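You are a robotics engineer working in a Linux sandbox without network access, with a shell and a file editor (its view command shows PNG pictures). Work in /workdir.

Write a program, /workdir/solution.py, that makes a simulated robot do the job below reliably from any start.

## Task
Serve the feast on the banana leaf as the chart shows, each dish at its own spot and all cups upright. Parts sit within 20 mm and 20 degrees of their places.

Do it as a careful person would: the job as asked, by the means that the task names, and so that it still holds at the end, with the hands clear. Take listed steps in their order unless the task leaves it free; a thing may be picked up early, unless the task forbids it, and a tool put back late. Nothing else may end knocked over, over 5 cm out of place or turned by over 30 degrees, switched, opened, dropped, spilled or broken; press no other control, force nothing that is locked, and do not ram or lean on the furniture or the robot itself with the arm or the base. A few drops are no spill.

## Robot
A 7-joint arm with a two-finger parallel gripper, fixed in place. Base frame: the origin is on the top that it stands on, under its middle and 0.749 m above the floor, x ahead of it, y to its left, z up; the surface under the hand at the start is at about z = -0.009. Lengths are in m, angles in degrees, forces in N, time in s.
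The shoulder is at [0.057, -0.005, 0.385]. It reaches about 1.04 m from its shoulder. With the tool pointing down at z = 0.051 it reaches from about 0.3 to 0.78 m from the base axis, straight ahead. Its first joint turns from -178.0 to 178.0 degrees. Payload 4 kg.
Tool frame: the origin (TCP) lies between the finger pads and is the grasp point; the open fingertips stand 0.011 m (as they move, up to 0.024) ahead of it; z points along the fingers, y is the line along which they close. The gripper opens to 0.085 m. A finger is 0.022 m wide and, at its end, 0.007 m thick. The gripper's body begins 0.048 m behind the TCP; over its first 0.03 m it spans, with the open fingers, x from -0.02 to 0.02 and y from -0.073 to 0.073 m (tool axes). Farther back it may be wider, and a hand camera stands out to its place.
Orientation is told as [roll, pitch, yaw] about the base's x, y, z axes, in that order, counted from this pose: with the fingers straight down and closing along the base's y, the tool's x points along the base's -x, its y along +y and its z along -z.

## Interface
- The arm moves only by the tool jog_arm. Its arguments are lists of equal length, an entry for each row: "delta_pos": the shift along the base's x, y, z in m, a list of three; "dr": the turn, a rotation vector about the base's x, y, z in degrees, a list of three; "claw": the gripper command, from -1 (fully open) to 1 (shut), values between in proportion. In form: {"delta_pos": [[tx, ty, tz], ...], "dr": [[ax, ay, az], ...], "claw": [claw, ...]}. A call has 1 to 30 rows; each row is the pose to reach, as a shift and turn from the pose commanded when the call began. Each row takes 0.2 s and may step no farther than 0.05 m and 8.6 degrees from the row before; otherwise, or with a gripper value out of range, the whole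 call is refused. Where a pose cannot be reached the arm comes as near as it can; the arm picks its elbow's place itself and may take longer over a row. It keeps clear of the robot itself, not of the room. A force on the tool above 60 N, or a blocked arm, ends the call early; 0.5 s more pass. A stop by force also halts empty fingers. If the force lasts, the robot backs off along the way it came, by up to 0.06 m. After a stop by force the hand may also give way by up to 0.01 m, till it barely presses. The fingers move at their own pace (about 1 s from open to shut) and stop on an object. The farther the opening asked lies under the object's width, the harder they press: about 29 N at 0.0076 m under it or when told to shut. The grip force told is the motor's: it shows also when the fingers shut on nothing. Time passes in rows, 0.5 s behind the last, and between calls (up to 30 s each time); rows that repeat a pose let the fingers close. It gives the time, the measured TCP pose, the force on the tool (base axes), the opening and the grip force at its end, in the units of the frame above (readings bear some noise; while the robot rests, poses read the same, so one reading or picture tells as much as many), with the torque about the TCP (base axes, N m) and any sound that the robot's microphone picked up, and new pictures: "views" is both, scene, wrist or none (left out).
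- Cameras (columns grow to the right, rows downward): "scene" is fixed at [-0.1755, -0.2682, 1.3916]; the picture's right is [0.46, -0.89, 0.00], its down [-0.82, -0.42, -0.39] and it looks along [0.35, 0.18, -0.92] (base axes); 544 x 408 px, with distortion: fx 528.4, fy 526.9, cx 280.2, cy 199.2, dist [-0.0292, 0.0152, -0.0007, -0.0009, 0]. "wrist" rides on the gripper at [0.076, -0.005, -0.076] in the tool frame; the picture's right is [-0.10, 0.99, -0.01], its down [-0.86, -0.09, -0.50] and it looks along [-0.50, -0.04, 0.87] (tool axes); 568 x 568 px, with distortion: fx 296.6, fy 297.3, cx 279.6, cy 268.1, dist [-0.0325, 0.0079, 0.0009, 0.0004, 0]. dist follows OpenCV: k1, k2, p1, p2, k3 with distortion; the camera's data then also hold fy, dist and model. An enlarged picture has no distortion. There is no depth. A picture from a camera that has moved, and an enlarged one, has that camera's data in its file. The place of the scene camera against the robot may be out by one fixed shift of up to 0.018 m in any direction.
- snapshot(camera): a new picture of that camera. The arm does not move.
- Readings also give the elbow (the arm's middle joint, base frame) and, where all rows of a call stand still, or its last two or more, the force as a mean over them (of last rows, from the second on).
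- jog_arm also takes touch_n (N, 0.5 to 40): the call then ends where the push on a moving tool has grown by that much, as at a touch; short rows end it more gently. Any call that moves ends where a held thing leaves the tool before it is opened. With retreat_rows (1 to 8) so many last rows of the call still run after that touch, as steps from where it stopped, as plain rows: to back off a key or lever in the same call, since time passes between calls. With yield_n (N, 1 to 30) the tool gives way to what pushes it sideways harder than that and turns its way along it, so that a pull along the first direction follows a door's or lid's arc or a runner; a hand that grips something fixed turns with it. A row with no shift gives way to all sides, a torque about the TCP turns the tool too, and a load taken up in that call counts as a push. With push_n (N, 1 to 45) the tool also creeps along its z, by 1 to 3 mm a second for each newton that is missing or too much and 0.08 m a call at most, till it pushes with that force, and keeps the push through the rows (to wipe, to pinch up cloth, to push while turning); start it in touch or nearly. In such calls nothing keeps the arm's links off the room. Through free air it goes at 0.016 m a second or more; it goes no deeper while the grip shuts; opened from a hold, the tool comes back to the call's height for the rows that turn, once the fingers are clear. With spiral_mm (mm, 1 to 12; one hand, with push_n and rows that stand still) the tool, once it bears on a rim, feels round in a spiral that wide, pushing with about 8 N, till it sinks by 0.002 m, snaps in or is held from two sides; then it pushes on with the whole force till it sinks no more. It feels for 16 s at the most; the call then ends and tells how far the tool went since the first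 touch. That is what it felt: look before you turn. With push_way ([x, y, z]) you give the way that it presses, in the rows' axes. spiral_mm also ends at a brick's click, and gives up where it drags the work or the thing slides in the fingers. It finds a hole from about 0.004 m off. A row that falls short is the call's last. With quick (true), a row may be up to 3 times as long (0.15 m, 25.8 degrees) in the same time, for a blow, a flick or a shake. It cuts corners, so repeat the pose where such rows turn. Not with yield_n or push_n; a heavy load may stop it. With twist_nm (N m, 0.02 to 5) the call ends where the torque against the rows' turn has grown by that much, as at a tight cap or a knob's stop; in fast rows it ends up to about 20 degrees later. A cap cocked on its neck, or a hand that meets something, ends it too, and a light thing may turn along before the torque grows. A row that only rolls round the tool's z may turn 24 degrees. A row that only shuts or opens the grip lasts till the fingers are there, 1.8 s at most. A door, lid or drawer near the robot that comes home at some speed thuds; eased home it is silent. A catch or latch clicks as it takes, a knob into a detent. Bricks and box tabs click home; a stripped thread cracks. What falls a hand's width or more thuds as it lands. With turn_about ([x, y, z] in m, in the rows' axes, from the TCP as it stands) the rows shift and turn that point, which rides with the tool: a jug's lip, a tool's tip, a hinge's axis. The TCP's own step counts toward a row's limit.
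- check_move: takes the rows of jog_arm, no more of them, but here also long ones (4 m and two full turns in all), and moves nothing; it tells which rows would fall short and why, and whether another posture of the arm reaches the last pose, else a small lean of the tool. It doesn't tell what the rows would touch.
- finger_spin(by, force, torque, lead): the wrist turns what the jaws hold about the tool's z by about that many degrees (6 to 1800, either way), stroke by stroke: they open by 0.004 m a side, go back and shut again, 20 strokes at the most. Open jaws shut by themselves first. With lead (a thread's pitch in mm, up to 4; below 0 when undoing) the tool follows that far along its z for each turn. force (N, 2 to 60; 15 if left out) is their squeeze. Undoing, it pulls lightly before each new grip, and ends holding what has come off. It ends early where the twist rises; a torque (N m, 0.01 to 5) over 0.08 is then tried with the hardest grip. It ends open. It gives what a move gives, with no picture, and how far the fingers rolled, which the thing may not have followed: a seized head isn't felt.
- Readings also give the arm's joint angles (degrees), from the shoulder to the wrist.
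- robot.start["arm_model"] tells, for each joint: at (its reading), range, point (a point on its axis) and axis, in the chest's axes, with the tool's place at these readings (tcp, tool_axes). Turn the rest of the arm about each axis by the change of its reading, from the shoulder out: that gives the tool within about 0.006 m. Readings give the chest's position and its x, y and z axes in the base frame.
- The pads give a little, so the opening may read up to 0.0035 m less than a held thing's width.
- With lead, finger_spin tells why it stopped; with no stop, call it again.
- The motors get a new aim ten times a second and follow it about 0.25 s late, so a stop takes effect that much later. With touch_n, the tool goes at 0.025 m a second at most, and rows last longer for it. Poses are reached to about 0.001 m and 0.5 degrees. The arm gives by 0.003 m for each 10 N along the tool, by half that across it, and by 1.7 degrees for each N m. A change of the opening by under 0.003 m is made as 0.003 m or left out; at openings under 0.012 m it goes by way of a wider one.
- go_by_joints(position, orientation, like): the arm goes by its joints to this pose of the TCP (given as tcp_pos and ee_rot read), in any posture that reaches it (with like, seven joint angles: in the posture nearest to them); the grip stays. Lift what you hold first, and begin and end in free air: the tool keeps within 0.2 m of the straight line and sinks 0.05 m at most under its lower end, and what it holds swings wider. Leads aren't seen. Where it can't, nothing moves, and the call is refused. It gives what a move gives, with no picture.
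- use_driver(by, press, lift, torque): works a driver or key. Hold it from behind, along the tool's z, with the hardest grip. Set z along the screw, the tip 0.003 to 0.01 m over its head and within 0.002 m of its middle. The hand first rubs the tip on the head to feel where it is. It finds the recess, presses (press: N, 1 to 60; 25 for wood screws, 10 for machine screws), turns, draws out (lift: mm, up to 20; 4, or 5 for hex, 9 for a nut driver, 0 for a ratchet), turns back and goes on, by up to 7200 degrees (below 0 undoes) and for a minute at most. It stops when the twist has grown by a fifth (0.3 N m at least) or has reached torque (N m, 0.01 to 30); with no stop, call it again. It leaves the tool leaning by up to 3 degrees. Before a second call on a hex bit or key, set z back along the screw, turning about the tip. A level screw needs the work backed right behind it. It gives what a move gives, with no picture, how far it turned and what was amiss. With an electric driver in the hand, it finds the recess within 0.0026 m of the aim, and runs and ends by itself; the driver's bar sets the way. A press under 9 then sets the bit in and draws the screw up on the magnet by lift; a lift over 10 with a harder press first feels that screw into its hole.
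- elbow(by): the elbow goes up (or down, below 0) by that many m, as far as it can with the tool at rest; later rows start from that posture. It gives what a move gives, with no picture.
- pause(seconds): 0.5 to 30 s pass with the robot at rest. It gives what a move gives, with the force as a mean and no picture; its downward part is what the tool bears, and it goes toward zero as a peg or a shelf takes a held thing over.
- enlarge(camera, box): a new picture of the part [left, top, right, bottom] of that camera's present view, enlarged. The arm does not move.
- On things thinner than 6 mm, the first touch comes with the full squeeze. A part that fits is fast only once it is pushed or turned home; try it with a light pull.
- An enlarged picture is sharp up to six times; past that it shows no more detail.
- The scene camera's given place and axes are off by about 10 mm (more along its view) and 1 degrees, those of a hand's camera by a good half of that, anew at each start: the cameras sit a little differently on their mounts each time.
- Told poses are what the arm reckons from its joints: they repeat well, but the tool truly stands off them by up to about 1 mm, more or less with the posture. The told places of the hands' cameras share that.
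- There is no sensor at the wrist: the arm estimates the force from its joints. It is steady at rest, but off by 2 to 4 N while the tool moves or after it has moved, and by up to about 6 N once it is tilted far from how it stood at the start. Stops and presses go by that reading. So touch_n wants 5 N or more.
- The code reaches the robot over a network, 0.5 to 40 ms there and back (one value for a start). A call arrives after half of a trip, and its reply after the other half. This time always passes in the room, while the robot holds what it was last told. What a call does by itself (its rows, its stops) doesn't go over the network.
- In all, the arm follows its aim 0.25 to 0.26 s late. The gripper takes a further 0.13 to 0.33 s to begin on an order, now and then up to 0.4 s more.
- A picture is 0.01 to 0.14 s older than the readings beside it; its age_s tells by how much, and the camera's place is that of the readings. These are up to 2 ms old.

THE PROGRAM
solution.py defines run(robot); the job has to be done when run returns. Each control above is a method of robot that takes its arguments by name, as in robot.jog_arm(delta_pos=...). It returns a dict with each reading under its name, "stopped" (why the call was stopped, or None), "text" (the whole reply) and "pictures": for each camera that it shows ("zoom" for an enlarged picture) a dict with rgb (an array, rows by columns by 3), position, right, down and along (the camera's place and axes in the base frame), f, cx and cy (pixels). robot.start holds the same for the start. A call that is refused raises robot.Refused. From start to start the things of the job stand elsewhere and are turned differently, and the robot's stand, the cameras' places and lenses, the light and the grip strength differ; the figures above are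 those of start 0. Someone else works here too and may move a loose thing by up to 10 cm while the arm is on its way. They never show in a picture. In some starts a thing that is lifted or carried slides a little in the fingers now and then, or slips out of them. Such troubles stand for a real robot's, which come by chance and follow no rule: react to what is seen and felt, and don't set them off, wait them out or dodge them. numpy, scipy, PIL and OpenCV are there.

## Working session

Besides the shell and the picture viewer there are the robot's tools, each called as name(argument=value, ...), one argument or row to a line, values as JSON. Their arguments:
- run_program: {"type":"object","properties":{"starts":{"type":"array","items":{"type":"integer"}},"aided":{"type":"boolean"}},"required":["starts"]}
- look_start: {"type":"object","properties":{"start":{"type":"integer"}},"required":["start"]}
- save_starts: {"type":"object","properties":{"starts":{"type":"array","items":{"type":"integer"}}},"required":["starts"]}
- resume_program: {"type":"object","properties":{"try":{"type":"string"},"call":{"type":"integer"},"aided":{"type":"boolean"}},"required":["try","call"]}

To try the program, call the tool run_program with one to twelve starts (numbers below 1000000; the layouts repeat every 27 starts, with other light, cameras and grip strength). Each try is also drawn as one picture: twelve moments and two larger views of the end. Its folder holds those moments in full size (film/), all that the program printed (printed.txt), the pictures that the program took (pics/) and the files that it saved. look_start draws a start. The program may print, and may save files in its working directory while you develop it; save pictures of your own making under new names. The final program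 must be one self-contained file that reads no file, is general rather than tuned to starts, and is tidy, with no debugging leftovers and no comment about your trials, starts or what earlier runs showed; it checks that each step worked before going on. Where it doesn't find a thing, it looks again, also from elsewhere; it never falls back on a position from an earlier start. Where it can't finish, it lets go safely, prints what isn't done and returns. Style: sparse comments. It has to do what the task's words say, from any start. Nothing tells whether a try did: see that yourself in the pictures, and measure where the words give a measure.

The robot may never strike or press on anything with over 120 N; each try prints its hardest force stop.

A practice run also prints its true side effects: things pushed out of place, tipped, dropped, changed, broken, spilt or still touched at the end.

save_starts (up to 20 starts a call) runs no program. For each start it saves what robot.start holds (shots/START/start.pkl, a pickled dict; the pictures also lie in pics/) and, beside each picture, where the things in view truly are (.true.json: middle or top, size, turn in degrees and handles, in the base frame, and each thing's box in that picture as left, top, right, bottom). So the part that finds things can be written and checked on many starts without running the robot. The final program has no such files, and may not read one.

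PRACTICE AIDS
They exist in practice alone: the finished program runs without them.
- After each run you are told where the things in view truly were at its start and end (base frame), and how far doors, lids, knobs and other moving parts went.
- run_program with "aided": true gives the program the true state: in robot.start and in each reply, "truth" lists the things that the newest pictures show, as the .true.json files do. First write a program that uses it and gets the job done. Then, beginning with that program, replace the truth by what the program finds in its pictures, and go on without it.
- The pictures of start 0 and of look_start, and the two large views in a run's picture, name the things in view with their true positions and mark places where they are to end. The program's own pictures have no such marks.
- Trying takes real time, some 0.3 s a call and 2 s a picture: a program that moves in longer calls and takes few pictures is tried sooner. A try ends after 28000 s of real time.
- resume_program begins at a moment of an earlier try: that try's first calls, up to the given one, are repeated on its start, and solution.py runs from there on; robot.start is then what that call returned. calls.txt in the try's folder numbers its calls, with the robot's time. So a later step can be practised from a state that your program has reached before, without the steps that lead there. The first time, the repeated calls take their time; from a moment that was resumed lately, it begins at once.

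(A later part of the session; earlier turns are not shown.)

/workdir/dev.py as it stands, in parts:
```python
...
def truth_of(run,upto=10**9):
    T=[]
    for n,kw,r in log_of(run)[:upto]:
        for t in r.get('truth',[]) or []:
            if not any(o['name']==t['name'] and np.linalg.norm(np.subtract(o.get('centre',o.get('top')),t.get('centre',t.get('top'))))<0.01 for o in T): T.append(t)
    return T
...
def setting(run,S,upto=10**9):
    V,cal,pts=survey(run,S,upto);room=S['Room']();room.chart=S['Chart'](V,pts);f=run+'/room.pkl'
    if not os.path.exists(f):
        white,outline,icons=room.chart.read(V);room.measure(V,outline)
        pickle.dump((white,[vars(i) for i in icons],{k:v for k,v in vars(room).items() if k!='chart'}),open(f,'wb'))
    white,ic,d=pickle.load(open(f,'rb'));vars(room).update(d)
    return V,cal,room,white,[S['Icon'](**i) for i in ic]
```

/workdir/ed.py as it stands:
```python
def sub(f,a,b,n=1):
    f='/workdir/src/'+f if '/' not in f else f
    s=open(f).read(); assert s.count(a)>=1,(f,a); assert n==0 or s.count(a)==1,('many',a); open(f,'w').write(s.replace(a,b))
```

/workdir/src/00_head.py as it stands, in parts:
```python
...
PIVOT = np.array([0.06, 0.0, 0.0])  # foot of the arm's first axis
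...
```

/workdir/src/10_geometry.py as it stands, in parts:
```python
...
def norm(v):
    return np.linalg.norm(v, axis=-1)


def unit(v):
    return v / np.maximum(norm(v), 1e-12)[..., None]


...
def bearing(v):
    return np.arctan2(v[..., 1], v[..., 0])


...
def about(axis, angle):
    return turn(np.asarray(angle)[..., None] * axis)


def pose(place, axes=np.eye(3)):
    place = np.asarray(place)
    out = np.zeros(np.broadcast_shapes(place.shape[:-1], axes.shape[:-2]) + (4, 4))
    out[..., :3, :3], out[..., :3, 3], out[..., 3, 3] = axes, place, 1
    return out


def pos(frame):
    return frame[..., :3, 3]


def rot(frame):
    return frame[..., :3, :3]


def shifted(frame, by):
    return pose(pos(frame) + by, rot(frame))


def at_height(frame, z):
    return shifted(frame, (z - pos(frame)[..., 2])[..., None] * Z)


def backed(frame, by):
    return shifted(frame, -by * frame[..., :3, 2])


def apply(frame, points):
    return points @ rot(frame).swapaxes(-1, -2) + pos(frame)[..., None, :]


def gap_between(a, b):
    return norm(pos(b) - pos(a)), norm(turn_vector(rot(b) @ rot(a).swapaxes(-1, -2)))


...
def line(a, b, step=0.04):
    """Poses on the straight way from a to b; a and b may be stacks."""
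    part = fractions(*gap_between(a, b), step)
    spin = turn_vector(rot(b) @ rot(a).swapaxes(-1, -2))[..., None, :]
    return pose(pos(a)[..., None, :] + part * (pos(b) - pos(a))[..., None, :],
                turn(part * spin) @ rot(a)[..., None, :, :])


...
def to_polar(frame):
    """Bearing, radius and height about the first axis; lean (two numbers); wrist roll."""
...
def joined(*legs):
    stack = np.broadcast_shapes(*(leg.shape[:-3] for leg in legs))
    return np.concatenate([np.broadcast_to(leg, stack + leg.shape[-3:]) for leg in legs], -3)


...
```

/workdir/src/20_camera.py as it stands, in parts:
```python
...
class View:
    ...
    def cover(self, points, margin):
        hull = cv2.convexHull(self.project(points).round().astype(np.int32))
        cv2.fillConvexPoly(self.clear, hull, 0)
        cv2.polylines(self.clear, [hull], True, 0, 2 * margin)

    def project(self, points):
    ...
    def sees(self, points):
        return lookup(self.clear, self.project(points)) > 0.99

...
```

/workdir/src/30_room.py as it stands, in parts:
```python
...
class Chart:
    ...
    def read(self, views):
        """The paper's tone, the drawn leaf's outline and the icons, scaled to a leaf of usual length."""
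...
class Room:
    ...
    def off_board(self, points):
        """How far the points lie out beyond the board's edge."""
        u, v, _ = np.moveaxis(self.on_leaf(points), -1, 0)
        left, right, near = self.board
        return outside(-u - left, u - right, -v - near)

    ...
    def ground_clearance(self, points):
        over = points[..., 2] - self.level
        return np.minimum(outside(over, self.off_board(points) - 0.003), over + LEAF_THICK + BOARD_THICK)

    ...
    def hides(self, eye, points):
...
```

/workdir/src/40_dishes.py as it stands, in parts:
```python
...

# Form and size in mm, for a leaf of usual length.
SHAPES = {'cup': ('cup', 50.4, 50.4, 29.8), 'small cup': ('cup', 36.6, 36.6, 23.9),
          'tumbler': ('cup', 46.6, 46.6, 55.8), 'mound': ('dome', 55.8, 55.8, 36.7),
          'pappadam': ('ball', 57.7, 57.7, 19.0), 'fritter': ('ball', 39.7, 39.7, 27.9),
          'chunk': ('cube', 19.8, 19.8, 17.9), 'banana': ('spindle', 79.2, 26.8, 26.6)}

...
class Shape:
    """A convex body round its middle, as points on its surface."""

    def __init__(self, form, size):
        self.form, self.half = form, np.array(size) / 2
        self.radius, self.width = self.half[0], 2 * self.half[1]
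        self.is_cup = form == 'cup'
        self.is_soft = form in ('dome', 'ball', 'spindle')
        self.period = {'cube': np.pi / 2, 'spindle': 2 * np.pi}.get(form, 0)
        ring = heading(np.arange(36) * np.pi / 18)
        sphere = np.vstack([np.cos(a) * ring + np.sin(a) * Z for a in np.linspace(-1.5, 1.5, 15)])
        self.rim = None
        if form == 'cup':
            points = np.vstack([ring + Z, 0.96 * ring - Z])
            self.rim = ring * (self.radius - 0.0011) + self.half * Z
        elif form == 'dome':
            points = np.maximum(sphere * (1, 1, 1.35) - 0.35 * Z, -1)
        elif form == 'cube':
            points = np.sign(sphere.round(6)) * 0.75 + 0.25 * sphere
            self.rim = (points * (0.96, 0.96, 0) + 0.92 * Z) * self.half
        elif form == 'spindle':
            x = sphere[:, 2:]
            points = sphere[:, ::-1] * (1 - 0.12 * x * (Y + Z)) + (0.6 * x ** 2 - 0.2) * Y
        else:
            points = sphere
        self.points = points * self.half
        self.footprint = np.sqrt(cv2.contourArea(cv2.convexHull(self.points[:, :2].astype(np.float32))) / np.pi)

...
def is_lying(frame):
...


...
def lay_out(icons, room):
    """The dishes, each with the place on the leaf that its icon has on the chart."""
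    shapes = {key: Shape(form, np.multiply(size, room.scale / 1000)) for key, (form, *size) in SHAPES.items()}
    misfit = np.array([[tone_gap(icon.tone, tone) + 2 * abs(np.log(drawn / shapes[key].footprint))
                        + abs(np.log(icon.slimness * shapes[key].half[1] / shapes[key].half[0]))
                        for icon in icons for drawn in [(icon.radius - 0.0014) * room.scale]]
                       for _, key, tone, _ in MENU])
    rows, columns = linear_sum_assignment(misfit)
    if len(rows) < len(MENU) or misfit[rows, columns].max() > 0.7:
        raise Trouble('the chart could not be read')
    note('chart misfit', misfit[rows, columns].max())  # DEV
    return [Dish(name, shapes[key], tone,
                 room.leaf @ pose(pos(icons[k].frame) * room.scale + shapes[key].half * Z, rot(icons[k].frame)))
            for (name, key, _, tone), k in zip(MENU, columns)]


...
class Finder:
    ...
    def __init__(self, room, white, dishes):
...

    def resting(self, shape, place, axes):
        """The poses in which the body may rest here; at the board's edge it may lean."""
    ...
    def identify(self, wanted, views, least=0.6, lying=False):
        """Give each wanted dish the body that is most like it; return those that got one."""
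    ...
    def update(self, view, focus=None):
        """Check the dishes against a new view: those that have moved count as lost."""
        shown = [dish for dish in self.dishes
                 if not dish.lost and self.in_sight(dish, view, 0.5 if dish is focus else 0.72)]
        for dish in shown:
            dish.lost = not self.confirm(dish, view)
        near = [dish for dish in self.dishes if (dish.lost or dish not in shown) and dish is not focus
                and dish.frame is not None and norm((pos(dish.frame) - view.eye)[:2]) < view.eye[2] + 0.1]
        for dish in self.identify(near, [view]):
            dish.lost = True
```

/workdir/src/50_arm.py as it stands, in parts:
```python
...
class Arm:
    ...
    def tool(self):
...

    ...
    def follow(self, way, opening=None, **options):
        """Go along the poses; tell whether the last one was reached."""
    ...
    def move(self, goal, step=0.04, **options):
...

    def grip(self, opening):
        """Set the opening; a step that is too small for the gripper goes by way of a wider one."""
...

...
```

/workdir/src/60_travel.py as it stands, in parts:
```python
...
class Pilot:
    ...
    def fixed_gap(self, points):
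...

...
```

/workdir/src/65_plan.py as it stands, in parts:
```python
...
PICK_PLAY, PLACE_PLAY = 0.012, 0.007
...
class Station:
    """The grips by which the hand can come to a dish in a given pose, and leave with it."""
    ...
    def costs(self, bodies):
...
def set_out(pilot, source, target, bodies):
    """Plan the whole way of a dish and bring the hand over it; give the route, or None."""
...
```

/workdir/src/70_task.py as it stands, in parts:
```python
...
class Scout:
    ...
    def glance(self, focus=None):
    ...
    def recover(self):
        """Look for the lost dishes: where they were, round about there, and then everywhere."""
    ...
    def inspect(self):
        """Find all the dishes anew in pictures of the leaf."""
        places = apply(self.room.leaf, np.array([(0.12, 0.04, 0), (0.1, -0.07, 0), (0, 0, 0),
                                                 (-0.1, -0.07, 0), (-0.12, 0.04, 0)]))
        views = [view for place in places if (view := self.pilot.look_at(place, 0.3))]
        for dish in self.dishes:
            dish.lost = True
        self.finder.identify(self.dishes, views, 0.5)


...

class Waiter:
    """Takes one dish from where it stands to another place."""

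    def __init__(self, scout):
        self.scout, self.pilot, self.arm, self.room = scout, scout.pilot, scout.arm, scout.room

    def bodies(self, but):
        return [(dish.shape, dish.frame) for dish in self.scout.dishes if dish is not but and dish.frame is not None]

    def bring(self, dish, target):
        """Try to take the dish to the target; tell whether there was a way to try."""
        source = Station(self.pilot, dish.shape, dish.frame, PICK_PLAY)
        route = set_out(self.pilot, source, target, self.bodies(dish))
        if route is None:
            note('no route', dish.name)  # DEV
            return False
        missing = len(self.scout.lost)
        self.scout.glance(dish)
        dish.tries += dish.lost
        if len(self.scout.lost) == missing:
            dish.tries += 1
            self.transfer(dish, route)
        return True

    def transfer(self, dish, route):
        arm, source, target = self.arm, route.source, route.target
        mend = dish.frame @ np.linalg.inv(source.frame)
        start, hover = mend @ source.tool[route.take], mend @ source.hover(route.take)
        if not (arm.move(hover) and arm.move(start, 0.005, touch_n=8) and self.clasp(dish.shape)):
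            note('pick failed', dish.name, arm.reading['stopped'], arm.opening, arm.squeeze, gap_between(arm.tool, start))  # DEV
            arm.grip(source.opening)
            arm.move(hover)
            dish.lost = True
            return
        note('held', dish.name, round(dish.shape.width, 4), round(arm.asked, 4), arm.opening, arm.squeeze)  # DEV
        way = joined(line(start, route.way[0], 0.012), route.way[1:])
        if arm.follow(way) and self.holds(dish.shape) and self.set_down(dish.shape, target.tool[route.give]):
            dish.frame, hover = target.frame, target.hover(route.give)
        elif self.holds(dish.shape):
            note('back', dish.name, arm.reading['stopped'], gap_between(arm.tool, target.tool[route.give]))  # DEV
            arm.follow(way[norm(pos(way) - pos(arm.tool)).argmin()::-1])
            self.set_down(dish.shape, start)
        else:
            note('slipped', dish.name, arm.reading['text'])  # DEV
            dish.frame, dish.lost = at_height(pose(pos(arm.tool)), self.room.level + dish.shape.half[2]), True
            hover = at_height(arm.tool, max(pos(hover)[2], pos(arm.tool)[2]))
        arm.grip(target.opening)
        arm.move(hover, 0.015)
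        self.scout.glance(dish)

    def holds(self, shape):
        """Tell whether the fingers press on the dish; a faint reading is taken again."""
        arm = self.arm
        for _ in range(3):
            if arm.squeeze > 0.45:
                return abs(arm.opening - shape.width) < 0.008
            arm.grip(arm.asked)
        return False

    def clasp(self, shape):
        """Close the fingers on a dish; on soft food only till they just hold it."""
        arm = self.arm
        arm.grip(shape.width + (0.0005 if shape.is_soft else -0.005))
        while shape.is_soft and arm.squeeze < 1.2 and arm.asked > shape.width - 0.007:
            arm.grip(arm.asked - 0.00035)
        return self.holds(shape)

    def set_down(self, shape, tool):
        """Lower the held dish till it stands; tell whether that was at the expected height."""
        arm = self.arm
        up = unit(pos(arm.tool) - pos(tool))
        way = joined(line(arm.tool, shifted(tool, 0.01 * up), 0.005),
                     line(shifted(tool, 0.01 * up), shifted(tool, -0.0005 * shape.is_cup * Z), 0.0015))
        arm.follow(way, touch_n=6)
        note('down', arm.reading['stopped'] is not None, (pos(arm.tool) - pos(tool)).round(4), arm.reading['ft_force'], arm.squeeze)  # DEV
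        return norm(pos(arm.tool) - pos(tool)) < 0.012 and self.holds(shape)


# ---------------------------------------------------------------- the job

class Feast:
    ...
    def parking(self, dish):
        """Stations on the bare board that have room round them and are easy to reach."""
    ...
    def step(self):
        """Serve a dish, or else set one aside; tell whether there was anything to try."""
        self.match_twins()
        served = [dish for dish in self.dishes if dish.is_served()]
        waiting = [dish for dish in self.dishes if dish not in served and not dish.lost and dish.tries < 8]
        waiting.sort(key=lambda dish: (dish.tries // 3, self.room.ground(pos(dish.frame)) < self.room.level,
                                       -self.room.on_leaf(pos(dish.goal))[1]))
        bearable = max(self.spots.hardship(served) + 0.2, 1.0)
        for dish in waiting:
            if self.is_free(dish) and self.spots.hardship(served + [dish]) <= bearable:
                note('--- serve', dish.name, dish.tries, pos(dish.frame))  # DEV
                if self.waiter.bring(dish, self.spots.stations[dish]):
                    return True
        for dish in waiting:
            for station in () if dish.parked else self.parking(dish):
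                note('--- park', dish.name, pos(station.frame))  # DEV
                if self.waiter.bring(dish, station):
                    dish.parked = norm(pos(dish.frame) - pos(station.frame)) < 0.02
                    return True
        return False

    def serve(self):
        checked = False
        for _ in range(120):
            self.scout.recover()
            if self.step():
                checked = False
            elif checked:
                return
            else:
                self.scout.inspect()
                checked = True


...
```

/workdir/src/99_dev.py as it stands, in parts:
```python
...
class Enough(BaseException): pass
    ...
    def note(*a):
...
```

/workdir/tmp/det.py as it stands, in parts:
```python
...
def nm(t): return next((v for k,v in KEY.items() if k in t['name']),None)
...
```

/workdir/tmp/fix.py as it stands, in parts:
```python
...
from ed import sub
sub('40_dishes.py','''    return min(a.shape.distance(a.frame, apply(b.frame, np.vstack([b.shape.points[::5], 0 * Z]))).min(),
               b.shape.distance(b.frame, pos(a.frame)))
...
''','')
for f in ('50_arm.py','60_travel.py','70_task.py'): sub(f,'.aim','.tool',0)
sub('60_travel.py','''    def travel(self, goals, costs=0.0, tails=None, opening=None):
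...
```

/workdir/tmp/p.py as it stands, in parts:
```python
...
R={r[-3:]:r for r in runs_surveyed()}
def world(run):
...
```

```bash
cd /workdir && python3 - <<'E'
from ed import sub
sub('40_dishes.py','''# Form and size in mm, for a leaf of usual length.
SHAPES = {'cup': ('cup', 50.4, 50.4, 29.8), 'small cup': ('cup', 36.6, 36.6, 23.9),
          'tumbler': ('cup', 46.6, 46.6, 55.8), 'mound': ('dome', 55.8, 55.8, 36.7),
          'pappadam': ('ball', 57.7, 57.7, 19.0), 'fritter': ('ball', 39.7, 39.7, 27.9),
          'chunk': ('cube', 19.8, 19.8, 17.9), 'banana': ('spindle', 79.2, 26.8, 26.6)}''','''# Form; how far the fingers close under its width; its size for a leaf of usual length (all in mm).
SHAPES = {'cup': ('cup', 5, 50.4, 50.4, 29.8), 'small cup': ('cup', 5, 36.6, 36.6, 23.9),
          'tumbler': ('cup', 5, 46.6, 46.6, 55.8), 'mound': ('dome', 6.5, 55.8, 55.8, 36.7),
          'pappadam': ('ball', 7, 57.7, 57.7, 19.0), 'fritter': ('ball', 1.9, 39.7, 39.7, 27.9),
          'chunk': ('cube', 4, 19.8, 19.8, 17.9), 'banana': ('spindle', 5.3, 79.2, 26.8, 26.6)}''')
sub('40_dishes.py','''    def __init__(self, form, size):
        self.form, self.half = form, np.array(size) / 2''','''    def __init__(self, form, pinch, size):
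        self.form, self.pinch, self.half = form, pinch, np.array(size) / 2''')
sub('40_dishes.py','''        self.is_soft = form in ('dome', 'ball', 'spindle')
''','')
sub('40_dishes.py','''    shapes = {key: Shape(form, np.multiply(size, room.scale / 1000)) for key, (form, *size) in SHAPES.items()}''','''    shapes = {key: Shape(form, pinch / 1000, np.multiply(size, room.scale / 1000))
              for key, (form, pinch, *size) in SHAPES.items()}''')
E
cat dev.py; cat tmp/det.py; cat tmp/p.py; cat tmp/q.py; cat fake.py
```

```text
import json,glob,cv2,numpy as np,os
from tile import tile
np.set_printoptions(precision=4,suppress=True,linewidth=200)
def load(f):
    d=json.load(open(f[:-4]+'.json'))
    d={k:(np.array(v) if isinstance(v,list) else v) for k,v in d.items()}
    d['rgb']=cv2.imread(f)[...,::-1].copy()
    return d
def pics(run,kind='wrist'):
    return [load(f) for f in sorted(glob.glob(f'{run}/pics/*{kind}.png'))]
def truth(s):
    return json.load(open(f'/workdir/shots/{s%27}/pics/000_scene.true.json'))['things']
import pickle
def source(*extra):
    g={'note':print,'__name__':'__main__'}
    for f in sorted(glob.glob('/workdir/src/[0-8]*.py'))+list(extra):
        exec(compile(open(f).read(),f,'exec'),g)
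    return g
def log_of(run):
    L=pickle.load(open(run+'/log.pkl','rb'))
    for kind in ('wrist','zoom'):
        fs=iter(sorted(glob.glob(f'{run}/pics/*{kind}.png'),key=lambda f:int(os.path.basename(f).split('_')[0])))
        for n,kw,r in L:
            if kind in r.get('pictures',{}): r['pictures'][kind]['file']=next(fs,None)
    return L
def views_of(run,S,values=None,upto=10**9,since=1):
    V=[];L=log_of(run);cal=S['Calibration'](S['Kinematics'](L[0][2]))
    if values is not None: cal.values=values
    for k,(n,kw,r) in enumerate(L):
        if since<=k<=upto and 'wrist' in r.get('pictures',{}):
            p=r['pictures']['wrist'];p['rgb']=cv2.imread(p['file'])[...,::-1].copy()
            v=S['View'](r,cal);v.call=k;v.reply=r;V.append(v)
    return V,cal
def runs_surveyed(): return sorted(glob.glob('/workdir/runs/01[12]_*'))
def truth_of(run,upto=10**9):
    T=[]
    for n,kw,r in log_of(run)[:upto]:
        for t in r.get('truth',[]) or []:
            if not any(o['name']==t['name'] and np.linalg.norm(np.subtract(o.get('centre',o.get('top')),t.get('centre',t.get('top'))))<0.01 for o in T): T.append(t)
    return T
def survey(run,S,upto=10**9):
    V,cal=views_of(run,S,upto=upto);f=run+'/cal.pkl'
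    if not os.path.exists(f):
        pts=cal.adjust(V);pickle.dump((cal.values,pts),open(f,'wb'))
    cal.values,pts=pickle.load(open(f,'rb'))
    for v,F in zip(V,cal.cameras(V)): v.frame=F
    return V,cal,pts
def setting(run,S,upto=10**9):
    V,cal,pts=survey(run,S,upto);room=S['Room']();room.chart=S['Chart'](V,pts);f=run+'/room.pkl'
    if not os.path.exists(f):
        white,outline,icons=room.chart.read(V);room.measure(V,outline)
        pickle.dump((white,[vars(i) for i in icons],{k:v for k,v in vars(room).items() if k!='chart'}),open(f,'wb'))
    white,ic,d=pickle.load(open(f,'rb'));vars(room).update(d)
    return V,cal,room,white,[S['Icon'](**i) for i in ic]
import sys;sys.path.insert(0,'/workdir')
from dev import *
import time
S=source();globals().update({k:v for k,v in S.items() if k[0]!='_'})
KEY={'thoran':'thoran','curd':'curd','beet':'beet','avial':'avial','fried bean':'beans','pumpkin':'pumpkin','ginger':'ginger','mango':'mango','lime':'lime','jaggery pay':'jaggery payasam','milk':'milk payasam','mound':'rice','papp':'pappadam','fritter':'fritter','chunk':'chunk','small banana':'banana'}
def nm(t): return next((v for k,v in KEY.items() if k in t['name']),None)
SH={m[0]:m[1] for m in MENU}
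def one(run):
    t0=time.time();V,cal,room,white,icons=setting(run,S);T=truth_of(run)
    shapes={k:Shape(f,np.array(s)*room.scale/1000) for k,(f,*s) in SHAPES.items()};inv={v:k for k,v in shapes.items()}
    F=Finder(room,white);G=F.search(V,list(shapes.values()))
    return run,T,[(inv[g.shape],g.frame,g.merit,g.tone) for g in G],time.time()-t0
if __name__=='__main__':
    from multiprocessing import Pool
    cv2.setNumThreads(0)
    pickle.dump(Pool(2).map(one,runs_surveyed()),open('tmp/det.pkl','wb'))
from det import *
from fake import Fake
R={r[-3:]:r for r in runs_surveyed()}
def world(run):
    V,cal,room,white,icons=setting(run,S);D=lay_out(icons,room)
    for d,f in zip(D,pickle.load(open(run+'/dishes.pkl','rb'))): d.frame=f;d.lost=False
    st=log_of(run)[0][2];st['pictures']['wrist']['rgb']=cv2.imread(st['pictures']['wrist']['file'])
    fk=Fake(S,st);arm=Arm(fk);return fk,arm,Pilot(arm,room),room,D,white
if __name__=='__main__':
  for key in sys.argv[1:]:
    fk,arm,pilot,room,D,white=world(R[key])
    for d in D:
        t0=time.time();g=Station(pilot,d.shape,d.goal,PLACE_PLAY);t1=time.time()
        c=g.costs([(o.shape,o.goal) for o in D if o is not d]);t2=time.time()
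        s=Station(pilot,d.shape,d.frame,PICK_PLAY);cs=s.costs([(o.shape,o.frame) for o in D if o is not d])
        f=lambda st,c:' '.join('%d:%.1f'%(round(np.degrees(t)),c[st.tilt==t].min()) for t in TILTS if c[st.tilt==t].min()<min(c.min()+1.5,99))
        print('%-8s %.1f %.1f | goal %.1f [%s] | pick [%s]'%(d.name[:8],t1-t0,t2-t1,g.cost.min(),f(g,c),f(s,cs)))
from p import *
class F2(Fake):
    def jog_arm(s,delta_pos,dr,claw,**k):
        s.w=(1-claw[-1])/2*0.085;r=super().jog_arm(delta_pos,dr,claw,**k);r['gripper_force']=3;r['ft_force']=0;return r
def go(key):
    N=[];S['note']=lambda *a:N.append(' '.join(map(str,a)))
    fk,arm,pilot,room,D,white=world(R[key]);fk.__class__=F2
    sc=Scout.__new__(Scout);sc.pilot,sc.arm,sc.room,sc.dishes=pilot,arm,room,D;sc.finder=Finder(room,white,D)
    for d in D:
        if is_lying(d.frame) and d.frame[:3,2]@(pos(d.frame)-pos(room.leaf))<0: d.frame=d.frame@pose(0*Z,about(X,np.pi))
    sc.glance=sc.inspect=sc.recover=sc.peek=lambda *a:True
    pilot.rise();t0=time.time()
    try: Feast(sc).serve()
    except Trouble as e: N.append('TROUBLE %s'%e)
    open(f'q{key}.txt','w').write('\n'.join(N))
    rc=[float(n.split()[1]) for n in N if n.startswith('route')]
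    return f"{key} cpu {time.time()-t0:.0f} sim {fk.t:.0f} joints {fk.joints} left {[d.name for d in D if not d.is_served()]} moves {len(rc)} worst {sorted(rc)[-3:]} {[n[:24] for n in N if n.startswith(('--- park','no route','TROUBLE','back','pick f','slip'))][:12]}"
if __name__=='__main__':
    from multiprocessing import Pool
    cv2.setNumThreads(0)
    for l in Pool(2).imap(go,sys.argv[1:] or list(R)): print(l,flush=True)
"""Kinematic stand-in for the robot, for planner tests."""
from dev import *
class Fake:
    class Refused(Exception): pass
    def __init__(s,S,start):
        s.S=S;s.start=start;s.K=S['Kinematics'](start);s.q=np.radians(start['joint angles']);s.T=s.K.forward(s.q[None])[0][0];s.t=0;s.w=0.085;s.joints=0
    def reply(s):
        S=s.S;T=s.K.forward(s.q[None])[0][0]
        return {'stopped':None,'t':s.t,'text':'','tcp_pos':T[:3,3].tolist(),'ee_rot':S['Rotation'].from_matrix(T[:3,:3]@S['TOLD_ZERO']).as_euler('xyz',degrees=True).tolist(),'joint angles':np.degrees(s.q).tolist(),'gripper_width':s.w,'gripper_force':0,'pictures':s.start['pictures']}
    def jog_arm(s,delta_pos,dr,claw,**k):
        S=s.S;W=S['pose'](s.T[:3,3]+np.array(delta_pos),S['turn'](np.radians(dr))@s.T[:3,:3])
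        d,a=S['gap_between'](np.concatenate([s.T[None],W[:-1]]),W);assert d.max()<0.05 and a.max()<np.radians(8.6),(d.max(),np.degrees(a.max()))
        for T in W: s.q=s.K.solve(s.q[None],T[None],10)[0][0]
        s.T=W[-1];s.t+=0.5+0.2*len(W);return s.reply()
    def go_by_joints(s,position,orientation,like):
        s.t+=abs(np.degrees(s.q)-like).max()/20;s.q=np.radians(like);s.T=s.K.forward(s.q[None])[0][0];s.joints+=1;return s.reply()
    def check_move(s,**k): return {'text':'every row is in reach'}
```

```bash
cd /workdir/tmp && cat > ly.py <<'E'
from p import *
rows=[]
for key in ('217','225','240'):
    V,cal,room,white,icons=setting(R[key],S);fk,arm,pilot,room,D,white=world(R[key])
    T=truth_of(R[key])
    for d in D:
        if is_lying(d.frame):
            print(key,d.name,pos(d.frame),d.frame[:3,2],[t for t in T if nm(t)==d.name], 'off board',room.off_board(pos(d.frame)))
            vs=[v for v in V if v.sees(pos(d.frame)[None])[0] and not room.hides(v.eye,pos(d.frame)[None])[0]]
            vs=sorted(vs,key=lambda v:unit(v.eye-pos(d.frame))@d.frame[:3,2])
            vs=[vs[i] for i in np.linspace(0,len(vs)-1,6).round().astype(int)]
            row=[]
            for v in vs:
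                c=v.project(pos(d.frame));r=int(0.055*v.focal[0]/((pos(d.frame)-v.eye)@v.frame[:3,2]))
                im=cv2.resize(cv2.getRectSubPix(v.rgb,(2*r,2*r),tuple(c)),(240,240),interpolation=cv2.INTER_CUBIC)[...,::-1].copy()
                cv2.putText(im,'%.2f'%(unit(v.eye-pos(d.frame))@d.frame[:3,2]),(3,15),0,0.5,(0,0,255));row.append(im)
            rows.append(np.hstack(row))
cv2.imwrite('t.png',np.vstack(rows))
E
OMP_NUM_THREADS=1 python3 ly.py | grep -v misfit
```

```text
217 milk payasam [ 0.117  -0.1717  0.0193] [ 0.9722  0.2339 -0.0123] [{'name': 'milk payasam tumbler', 'centre': [0.115, -0.164, 0.019], 'size': [0.045, 0.045, 0.054], 'yaw': -83.0, 'tilt': 89, 'foot_top_z': [-0.008, 0.046]}] off board 0.059349837528726634
225 milk payasam [ 0.4194 -0.5499  0.022 ] [-0.0496  0.9988  0.0024] [{'name': 'milk payasam tumbler', 'centre': [0.418, -0.55, 0.022], 'size': [0.048, 0.048, 0.058], 'yaw': -178.0, 'tilt': 89, 'foot_top_z': [-0.007, 0.05]}] off board 0.07219339491664684
240 jaggery payasam [0.0594 0.5004 0.0124] [ 0.9902  0.1393 -0.0099] [{'name': 'jaggery payasam tumbler', 'centre': [0.062, 0.501, 0.013], 'size': [0.046, 0.046, 0.055], 'yaw': 95.0, 'tilt': 89, 'foot_top_z': [-0.014, 0.04]}] off board 0.058663613740364495
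```

View /workdir/tmp/t.png

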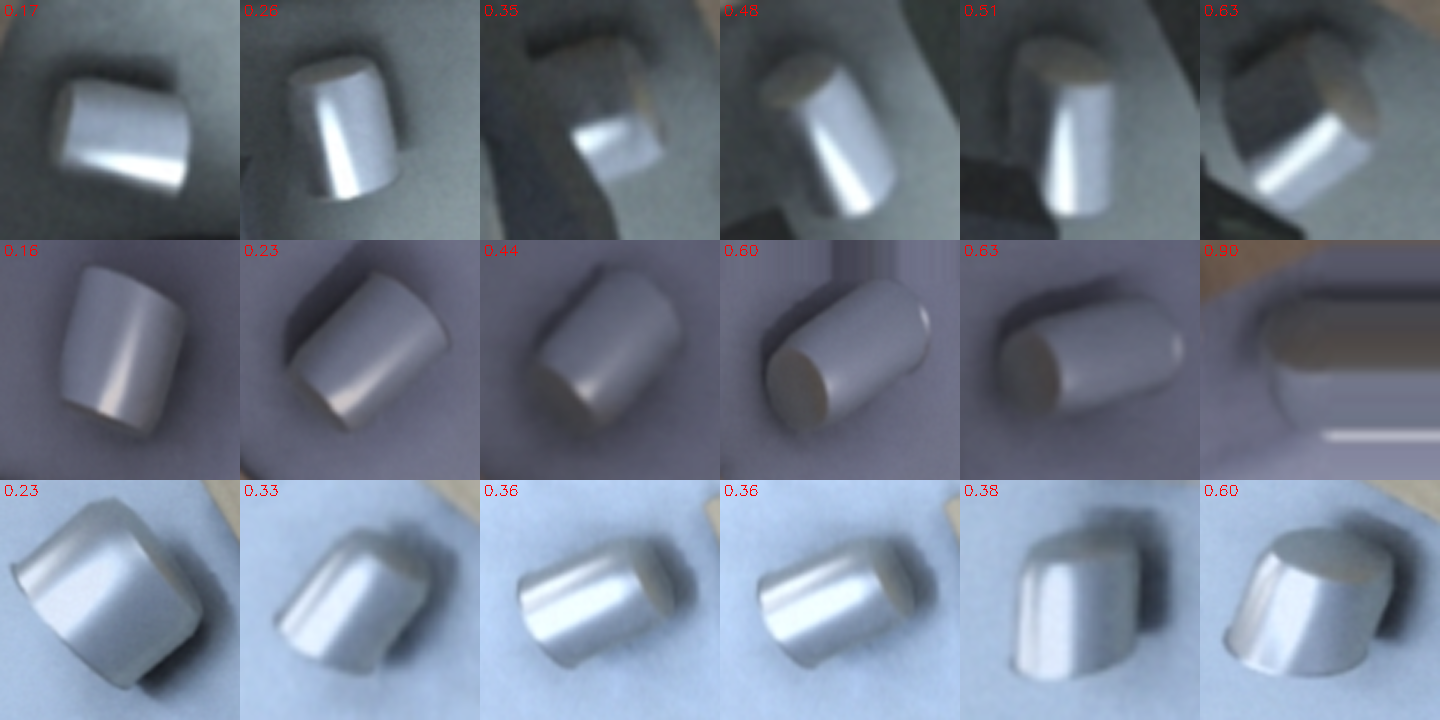

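```bash
cd /workdir && python3 - <<'E'
from ed import sub
s=open('src/70_task.py').read()
a=s.index('class Waiter:');b=s.index('# ---------------------------------------------------------------- the job')
new='''class Waiter:
    """Takes one dish from where it stands to another place."""

    def __init__(self, scout):
        self.scout, self.pilot, self.arm, self.room = scout, scout.pilot, scout.arm, scout.room

    def bodies(self, but):
        return [(dish.shape, dish.frame) for dish in self.scout.dishes if dish is not but and dish.frame is not None]

    def bring(self, dish, targets):
        """Try to take the dish to the first target to which there is a way; give that target, or None."""
        source = Station(self.pilot, dish.shape, dish.frame, PICK_PLAY)
        routes = (set_out(self.pilot, source, target, self.bodies(dish)) for target in targets)
        route = next(filter(None, routes), None)
        if route is None:
            note('no route', dish.name)  # DEV
            return None
        dish.tries += 1
        missing = len(self.scout.lost)
        self.scout.glance(dish)
        if not dish.lost and (len(self.scout.lost) == missing or dish.tries % 3 == 0):
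            self.transfer(dish, route)
        return route.target

    def transfer(self, dish, route):
        arm, shape, source, target = self.arm, dish.shape, route.source, route.target
        mend = dish.frame @ np.linalg.inv(source.frame)
        start, hover = mend @ source.tool[route.take], mend @ source.hover(route.take)
        if not (arm.move(hover) and self.feel_to(start, 0.003) and self.clasp(shape)):
            note('PICK FAILED', dish.name, arm.reading['stopped'], arm.opening, arm.squeeze, gap_between(arm.tool, start))  # DEV
            arm.grip(source.opening)
            arm.move(hover, 0.015)
            dish.lost = True
            return
        note('held', dish.name, round(shape.width, 4), round(arm.asked, 4), arm.opening, arm.squeeze)  # DEV
        way = joined(line(start, route.way[0], 0.012), route.way[1:])
        if self.carry_along(shape, way) and self.set_down(shape, target.tool[route.give]):
            dish.frame, hover = target.frame, target.hover(route.give)
        elif not (self.holds(shape) and self.carry_along(shape, route.way[::-1]) and self.set_down(shape, start)):
            note('SLIPPED', dish.name, arm.reading['stopped'], pos(arm.tool))  # DEV
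            dish.frame, dish.lost = at_height(pose(pos(arm.tool)), self.room.level + shape.half[2]), True
            hover = at_height(arm.tool, max(pos(hover)[2], pos(arm.tool)[2] + 0.03))
        else: note('BACK', dish.name)  # DEV
        arm.grip(target.opening)
        arm.move(hover, 0.015)
        self.scout.glance(dish)

    def feel_to(self, goal, slack):
        """Go straight to the goal, gently at the end; a touch short of it is tried once more."""
        arm = self.arm
        for _ in range(2):
            left = pos(arm.tool) - pos(goal)
            near = shifted(goal, unit(left) * min(norm(left), 0.01))
            arm.follow(joined(line(arm.tool, near, 0.005), line(near, goal, 0.002)), touch_n=7)
            note('feel', arm.reading['stopped'] is not None, (pos(arm.tool) - pos(goal)).round(4), arm.reading['ft_force'], arm.squeeze)  # DEV
            if norm(pos(arm.tool) - pos(goal)) < 0.0025:
                break
        return norm(pos(arm.tool) - pos(goal)) < slack

    def holds(self, shape):
        """Tell whether the fingers press on the dish; a faint reading is taken again."""
        arm = self.arm
        for _ in range(5):
            if arm.squeeze > 0.35:
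                return arm.opening < shape.width + 0.005
            arm.grip(arm.asked)
        return False

    def clasp(self, shape):
        """Close the fingers on the dish and let them come to rest; tell whether they hold it."""
        arm = self.arm
        for extra in (0, 0.001, 0.002, 0.003):
            for _ in range(8):
                before = arm.opening
                arm.grip(shape.width - shape.pinch - extra)
                if abs(arm.opening - before) < 0.0006:
                    break
            if self.holds(shape) or arm.squeeze > 2:
                break
        return self.holds(shape)

    def carry_along(self, shape, way):
        """Go the rest of the way for as long as the dish stays in the fingers."""
        arm = self.arm
        for _ in range(3):
            arrived = arm.follow(way[norm(pos(way) - pos(arm.tool)).argmin():])
            slid = 'held thing' in (arm.reading['stopped'] or '')
            if not arrived: note('CARRY STOP', arm.reading['stopped'], arm.opening, arm.squeeze)  # DEV
            if not self.holds(shape):
                return False
            if not slid:
                break
        return arrived

    def set_down(self, shape, tool):
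        """Lower the held dish till it stands; tell whether that was at about the expected height."""
        return self.feel_to(shifted(tool, -0.0005 * shape.is_cup * Z), 0.012)


'''
open('src/70_task.py','w').write(s[:a]+new+s[b:])
sub('70_task.py','''        for _ in range(3):
            if np.isfinite(worth).any():
                place = places[worth.argmax()]
                worth[norm(places - place) < 0.12] = -np.inf
                frame = self.scout.finder.resting(dish.shape, place, rot(dish.goal))[0]
                yield Station(self.scout.pilot, dish.shape, frame, PICK_PLAY)
''','''        chosen = []
        while len(chosen) < 3 and np.isfinite(worth).any():
            chosen.append(places[worth.argmax()])
            worth[norm(places - chosen[-1]) < 0.12] = -np.inf
        options = [(place, rot(dish.goal)) for place in chosen]
        if is_lying(dish.frame) and not dish.parked:
            options += [(place, about(Z, bearing(place - PIVOT) + way) @ about(Y, np.pi / 2))
                        for way in np.radians((90, -90, 135, -135, 180, 45, -45)) for place in chosen]
        for place, axes in options:
            yield Station(self.scout.pilot, dish.shape, self.scout.finder.resting(dish.shape, place, axes)[0], PICK_PLAY)
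''')
sub('70_task.py','''                if self.waiter.bring(dish, self.spots.stations[dish]):
                    return True
        for dish in waiting:
            for station in () if dish.parked else self.parking(dish):
                note('--- park', dish.name, pos(station.frame))  # DEV
                if self.waiter.bring(dish, station):
                    dish.parked = norm(pos(dish.frame) - pos(station.frame)) < 0.02
                    return True
        return False

    def serve(self):
        checked = False
        for _ in range(120):
            self.scout.recover()
            if self.step():
                checked = False
            elif checked:
                return
            else:
                self.scout.inspect()
                checked = True
''','''                if self.waiter.bring(dish, [self.spots.stations[dish]]):
                    return True
        for dish in waiting:
            note('--- park?', dish.name, dish.parked)  # DEV
            if (is_lying(dish.frame) or not dish.parked) and (station := self.waiter.bring(dish, self.parking(dish))):
                note('parked at', pos(station.frame), station.frame[:3, 2])  # DEV
                dish.parked = norm(pos(dish.frame) - pos(station.frame)) < 0.03
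                return True
        return False

    def work(self):
        """Go on for as long as there is anything to try; tell whether there was."""
        for count in range(100):
            self.scout.recover()
            if not self.step():
                break
        return count > 0

    def serve(self):
        self.work()
        for _ in range(4):
            self.scout.inspect()
            if not self.work():
                break
''')
sub('70_task.py','''        for dish in self.dishes:
            dish.lost = True
        self.finder''','''        for dish in self.dishes:
            dish.lost, dish.searches = True, 0
        self.finder''')
sub('40_dishes.py','''        for dish in self.identify(near, [view]):''','''        for dish in self.dishes:
            if not dish.lost and (pos(dish.frame) - view.eye) @ view.frame[:3, 2] > 0.05:
                view.cover(apply(dish.frame, dish.shape.points), 3)
        for dish in self.identify(near, [view]):''')
E
grep -n "def edges" -A3 src/20_camera.py; cd tmp && sed -i 's/r\[.gripper_force.\]=3/r["gripper_force"]=3/' q.py && OMP_NUM_THREADS=1 timeout 570 python3 q.py 217 225 240 2>&1 | grep -v misfit
```

```text
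60:    def edges(self):
61-        return edge_field(self.tone) * self.clear[..., None]
62-
63-    @property
217 cpu 18 sim 407 joints 0 left ['milk payasam', 'chunk'] moves 16 worst [1.24, 1.33, 2.98] ['no route chunk', 'no route chunk', 'no route chunk', 'no route chunk', 'no route chunk', 'no route milk payasam', '--- park? chunk False', 'no route chunk', '--- park? milk payasam F', 'no route milk payasam', 'no route chunk', 'no route milk payasam']
225 cpu 18 sim 492 joints 1 left [] moves 19 worst [1.81, 2.24, 3.79] ['no route milk payasam', '--- park? milk payasam F']
240 cpu 16 sim 456 joints 2 left [] moves 18 worst [1.12, 1.13, 3.44] []
```

```bash
cd /workdir/tmp && cat > d1.py <<'E'
from p import *
fk,arm,pilot,room,D,white=world(R['217'])
for d in D:
    if is_lying(d.frame) and d.frame[:3,2]@(pos(d.frame)-pos(room.leaf))<0: d.frame=d.frame@pose(0*Z,about(X,np.pi))
for d in D:
    if norm(pos(d.frame)-PIVOT)<0.3: print(d.name,pos(d.frame),np.degrees(bearing(d.frame[:3,0])).round(),room.off_board(pos(d.frame)))
for d in D:
    s=Station(pilot,d.shape,d.frame,PICK_PLAY);B=[(o.shape,o.frame) for o in D if o is not d];cs=s.costs(B)
    if s.cost.min()>1.2:
        print(d.name,pos(d.frame))
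        for k in range(len(cs)):
            slope=np.degrees(np.arccos(-s.tool[k,2,2]))
            if slope<66:
                g=pilot.fixed_gap(apply(s.tool[k],s.hull)).min()
                gr=(room.ground_clearance(apply(s.tool[k], s.hand)) + 0.05 * np.minimum(s.hand[:, 2], 0)).min()
                if g>-0.02 and (len(cs)<100 or np.isfinite(s.cost[k])): print('  spin %d tilt %d slope %d cost %.2f %.2f gap %.3f ground %.4f span %.3f'%(np.degrees(s.spin[k]),np.degrees(s.tilt[k]),slope,s.cost[k],cs[k],g,gr,norm(pos(backed(s.tool[k], 0.31)) - PIVOT - 0.385 * Z)),to_polar(s.tool[k]).round(2),s.up[k])
E
OMP_NUM_THREADS=1 python3 d1.py | grep -v misfit | cut -c1-170
```

```text
milk payasam [ 0.117  -0.1717  0.0193] -168.0 0.059349837528726634
pappadam [ 0.2473 -0.2173  0.0178] 0.0 -0.06962131341203223
milk payasam [ 0.117  -0.1717  0.0193]
  spin 0 tilt -29 slope 59 cost inf inf gap -0.011 ground -0.0258 span 0.376 [-1.31  0.18  0.03  1.03 -0.03 -1.6 ] [0. 0. 1.]
  spin 0 tilt -45 slope 44 cost inf inf gap -0.011 ground 0.0067 span 0.308 [-1.3   0.18  0.03  0.77 -0.03 -1.61] [0. 0. 1.]
  spin 0 tilt -55 slope 34 cost inf inf gap -0.013 ground 0.0126 span 0.265 [-1.29  0.18  0.03  0.6  -0.03 -1.62] [0. 0. 1.]
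  spin 0 tilt -65 slope 24 cost inf inf gap -0.016 ground 0.0139 span 0.227 [-1.28  0.18  0.03  0.42 -0.02 -1.63] [0. 0. 1.]
  spin 0 tilt -90 slope 0 cost inf inf gap -0.013 ground 0.0179 span 0.187 [-1.25  0.18  0.03 -0.01  0.   -1.66] [0. 0. 1.]
  spin 0 tilt -110 slope 20 cost inf inf gap -0.016 ground 0.0144 span 0.231 [-1.23  0.18  0.03 -0.36  0.04 -1.68] [0. 0. 1.]
  spin 0 tilt -125 slope 35 cost inf inf gap -0.001 ground 0.0125 span 0.291 [-1.21  0.18  0.03 -0.62  0.08 -1.69] [0. 0. 1.]
  spin 180 tilt 29 slope 59 cost inf inf gap -0.011 ground 0.0109 span 0.376 [-1.31  0.18  0.03  1.03 -0.03  1.54] [0. 0. 1.]
  spin 180 tilt 45 slope 44 cost inf inf gap -0.011 ground 0.0117 span 0.308 [-1.3   0.18  0.03  0.77 -0.03  1.53] [0. 0. 1.]
  spin 180 tilt 70 slope 19 cost inf inf gap -0.016 ground 0.0146 span 0.211 [-1.27  0.18  0.03  0.34 -0.02  1.51] [0. 0. 1.]
  spin 180 tilt 90 slope 0 cost inf inf gap -0.013 ground 0.0179 span 0.187 [-1.25  0.18  0.03 -0.01  0.    1.49] [0. 0. 1.]
  spin 180 tilt 110 slope 20 cost inf inf gap -0.016 ground 0.0144 span 0.231 [-1.23  0.18  0.03 -0.36  0.04  1.46] [0. 0. 1.]
  spin 180 tilt 125 slope 35 cost inf inf gap -0.001 ground 0.0119 span 0.291 [-1.21  0.18  0.03 -0.62  0.08  1.45] [0. 0. 1.]
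chunk [ 0.1619 -0.2854  0.0057]
  spin 0 tilt 0 slope 0 cost inf inf gap 0.089 ground -0.0075 span 0.307 [-1.23  0.3   0.02 -0.01 -0.    1.87] [0. 0. 1.]
  spin 0 tilt 14 slope 15 cost inf inf gap 0.080 ground -0.0036 span 0.296 [-1.23  0.3   0.03 -0.26 -0.08  1.87] [0. 0. 1.]
  spin 0 tilt -14 slope 14 cost inf inf gap 0.099 ground -0.0060 span 0.339 [-1.22  0.3   0.03  0.24  0.07  1.86] [0. 0. 1.]
  spin 0 tilt 29 slope 30 cost inf inf gap 0.078 ground -0.0043 span 0.312 [-1.21  0.3   0.03 -0.51 -0.15  1.85] [0. 0. 1.]
  spin 0 tilt -29 slope 29 cost inf inf gap 0.114 ground -0.0031 span 0.391 [-1.24  0.3   0.03  0.49  0.16  1.88] [0. 0. 1.]
  spin 0 tilt 45 slope 45 cost inf inf gap 0.077 ground -0.0119 span 0.352 [-1.2   0.3   0.03 -0.76 -0.21  1.84] [0. 0. 1.]
  spin 0 tilt -45 slope 44 cost inf inf gap 0.124 ground -0.0028 span 0.451 [-1.26  0.31  0.03  0.74  0.25  1.9 ] [0. 0. 1.]
  spin 0 tilt -55 slope 54 cost inf inf gap 0.129 ground -0.0025 span 0.493 [-1.27  0.31  0.02  0.9   0.32  1.91] [0. 0. 1.]
  spin 0 tilt -65 slope 64 cost inf inf gap 0.135 ground -0.0017 span 0.535 [-1.28  0.31  0.02  1.06  0.38  1.92] [0. 0. 1.]
  spin 90 tilt 0 slope 0 cost inf inf gap 0.063 ground -0.0095 span 0.307 [-1.23  0.3   0.02 -0.01 -0.   -2.84] [0. 0. 1.]
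  spin 90 tilt 14 slope 14 cost inf inf gap 0.044 ground -0.0071 span 0.236 [-1.23  0.3   0.03  0.07 -0.25 -2.85] [0. 0. 1.]
  spin 90 tilt -14 slope 15 cost inf inf gap 0.080 ground -0.0066 span 0.383 [-1.23  0.3   0.03 -0.08  0.25 -2.84] [0. 0. 1.]
  spin 90 tilt 29 slope 29 cost inf inf gap 0.020 ground -0.0052 span 0.181 [-1.23  0.3   0.03  0.15 -0.5  -2.84] [0. 0. 1.]
  spin 90 tilt -29 slope 30 cost inf inf gap 0.113 ground -0.0070 span 0.466 [-1.22  0.31  0.03 -0.16  0.5  -2.85] [0. 0. 1.]
  spin 90 tilt 45 slope 44 cost inf inf gap -0.012 ground -0.0055 span 0.176 [-1.24  0.29  0.03  0.23 -0.75 -2.83] [0. 0. 1.]
  spin 90 tilt -45 slope 45 cost inf inf gap 0.148 ground -0.0076 span 0.545 [-1.22  0.31  0.03 -0.23  0.75 -2.86] [0. 0. 1.]
  spin 90 tilt -55 slope 55 cost inf inf gap 0.149 ground -0.0079 span 0.593 [-1.22  0.32  0.02 -0.27  0.92 -2.86] [0. 0. 1.]
  spin 90 tilt -65 slope 65 cost inf inf gap 0.151 ground -0.0118 span 0.638 [-1.21  0.32  0.02 -0.32  1.09 -2.86] [0. 0. 1.]
  spin 180 tilt 0 slope 0 cost inf inf gap 0.089 ground -0.0075 span 0.307 [-1.23  0.3   0.02 -0.01 -0.   -1.27] [0. 0. 1.]
  spin 180 tilt 14 slope 14 cost inf inf gap 0.099 ground -0.0060 span 0.339 [-1.22  0.3   0.03  0.24  0.07 -1.28] [0. 0. 1.]
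  spin 180 tilt -14 slope 15 cost inf inf gap 0.080 ground -0.0036 span 0.296 [-1.23  0.3   0.03 -0.26 -0.08 -1.27] [0. 0. 1.]
  spin 180 tilt 29 slope 29 cost inf inf gap 0.114 ground -0.0031 span 0.391 [-1.24  0.3   0.03  0.49  0.16 -1.26] [0. 0. 1.]
  spin 180 tilt -29 slope 30 cost inf inf gap 0.078 ground -0.0043 span 0.312 [-1.21  0.3   0.03 -0.51 -0.15 -1.29] [0. 0. 1.]
  spin 180 tilt 45 slope 44 cost inf inf gap 0.124 ground -0.0028 span 0.451 [-1.26  0.31  0.03  0.74  0.25 -1.24] [0. 0. 1.]
  spin 180 tilt -45 slope 45 cost inf inf gap 0.077 ground -0.0054 span 0.352 [-1.2   0.3   0.03 -0.76 -0.21 -1.3 ] [0. 0. 1.]
  spin 180 tilt -55 slope 55 cost inf inf gap 0.080 ground -0.0061 span 0.388 [-1.19  0.3   0.02 -0.93 -0.24 -1.32] [0. 0. 1.]
  spin 180 tilt -65 slope 65 cost inf inf gap 0.082 ground -0.0123 span 0.428 [-1.18  0.3   0.02 -1.11 -0.28 -1.32] [0. 0. 1.]
  spin 270 tilt 0 slope 0 cost inf inf gap 0.099 ground -0.0095 span 0.307 [-1.23  0.3   0.02 -0.01 -0.    0.3 ] [0. 0. 1.]
  spin 270 tilt 14 slope 15 cost inf inf gap 0.120 ground -0.0066 span 0.383 [-1.23  0.3   0.03 -0.08  0.25  0.3 ] [0. 0. 1.]
  spin 270 tilt -14 slope 14 cost inf inf gap 0.079 ground -0.0071 span 0.236 [-1.23  0.3   0.03  0.07 -0.25  0.3 ] [0. 0. 1.]
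  spin 270 tilt 29 slope 30 cost inf inf gap 0.147 ground -0.0070 span 0.466 [-1.22  0.31  0.03 -0.16  0.5   0.29] [0. 0. 1.]
  spin 270 tilt -29 slope 29 cost inf inf gap 0.049 ground -0.0052 span 0.181 [-1.23  0.3   0.03  0.15 -0.5   0.3 ] [0. 0. 1.]
  spin 270 tilt 45 slope 45 cost inf inf gap 0.148 ground -0.0114 span 0.545 [-1.22  0.31  0.03 -0.23  0.75  0.29] [0. 0. 1.]
  spin 270 tilt -45 slope 44 cost inf inf gap 0.012 ground -0.0055 span 0.176 [-1.24  0.29  0.03  0.23 -0.75  0.31] [0. 0. 1.]
  spin 270 tilt -55 slope 54 cost inf inf gap -0.011 ground -0.0059 span 0.205 [-1.24  0.29  0.02  0.29 -0.91  0.31] [0. 0. 1.]
  spin 270 tilt -65 slope 64 cost inf inf gap 0.003 ground -0.0061 span 0.249 [-1.24  0.29  0.02  0.35 -1.08  0.32] [0. 0. 1.]
```

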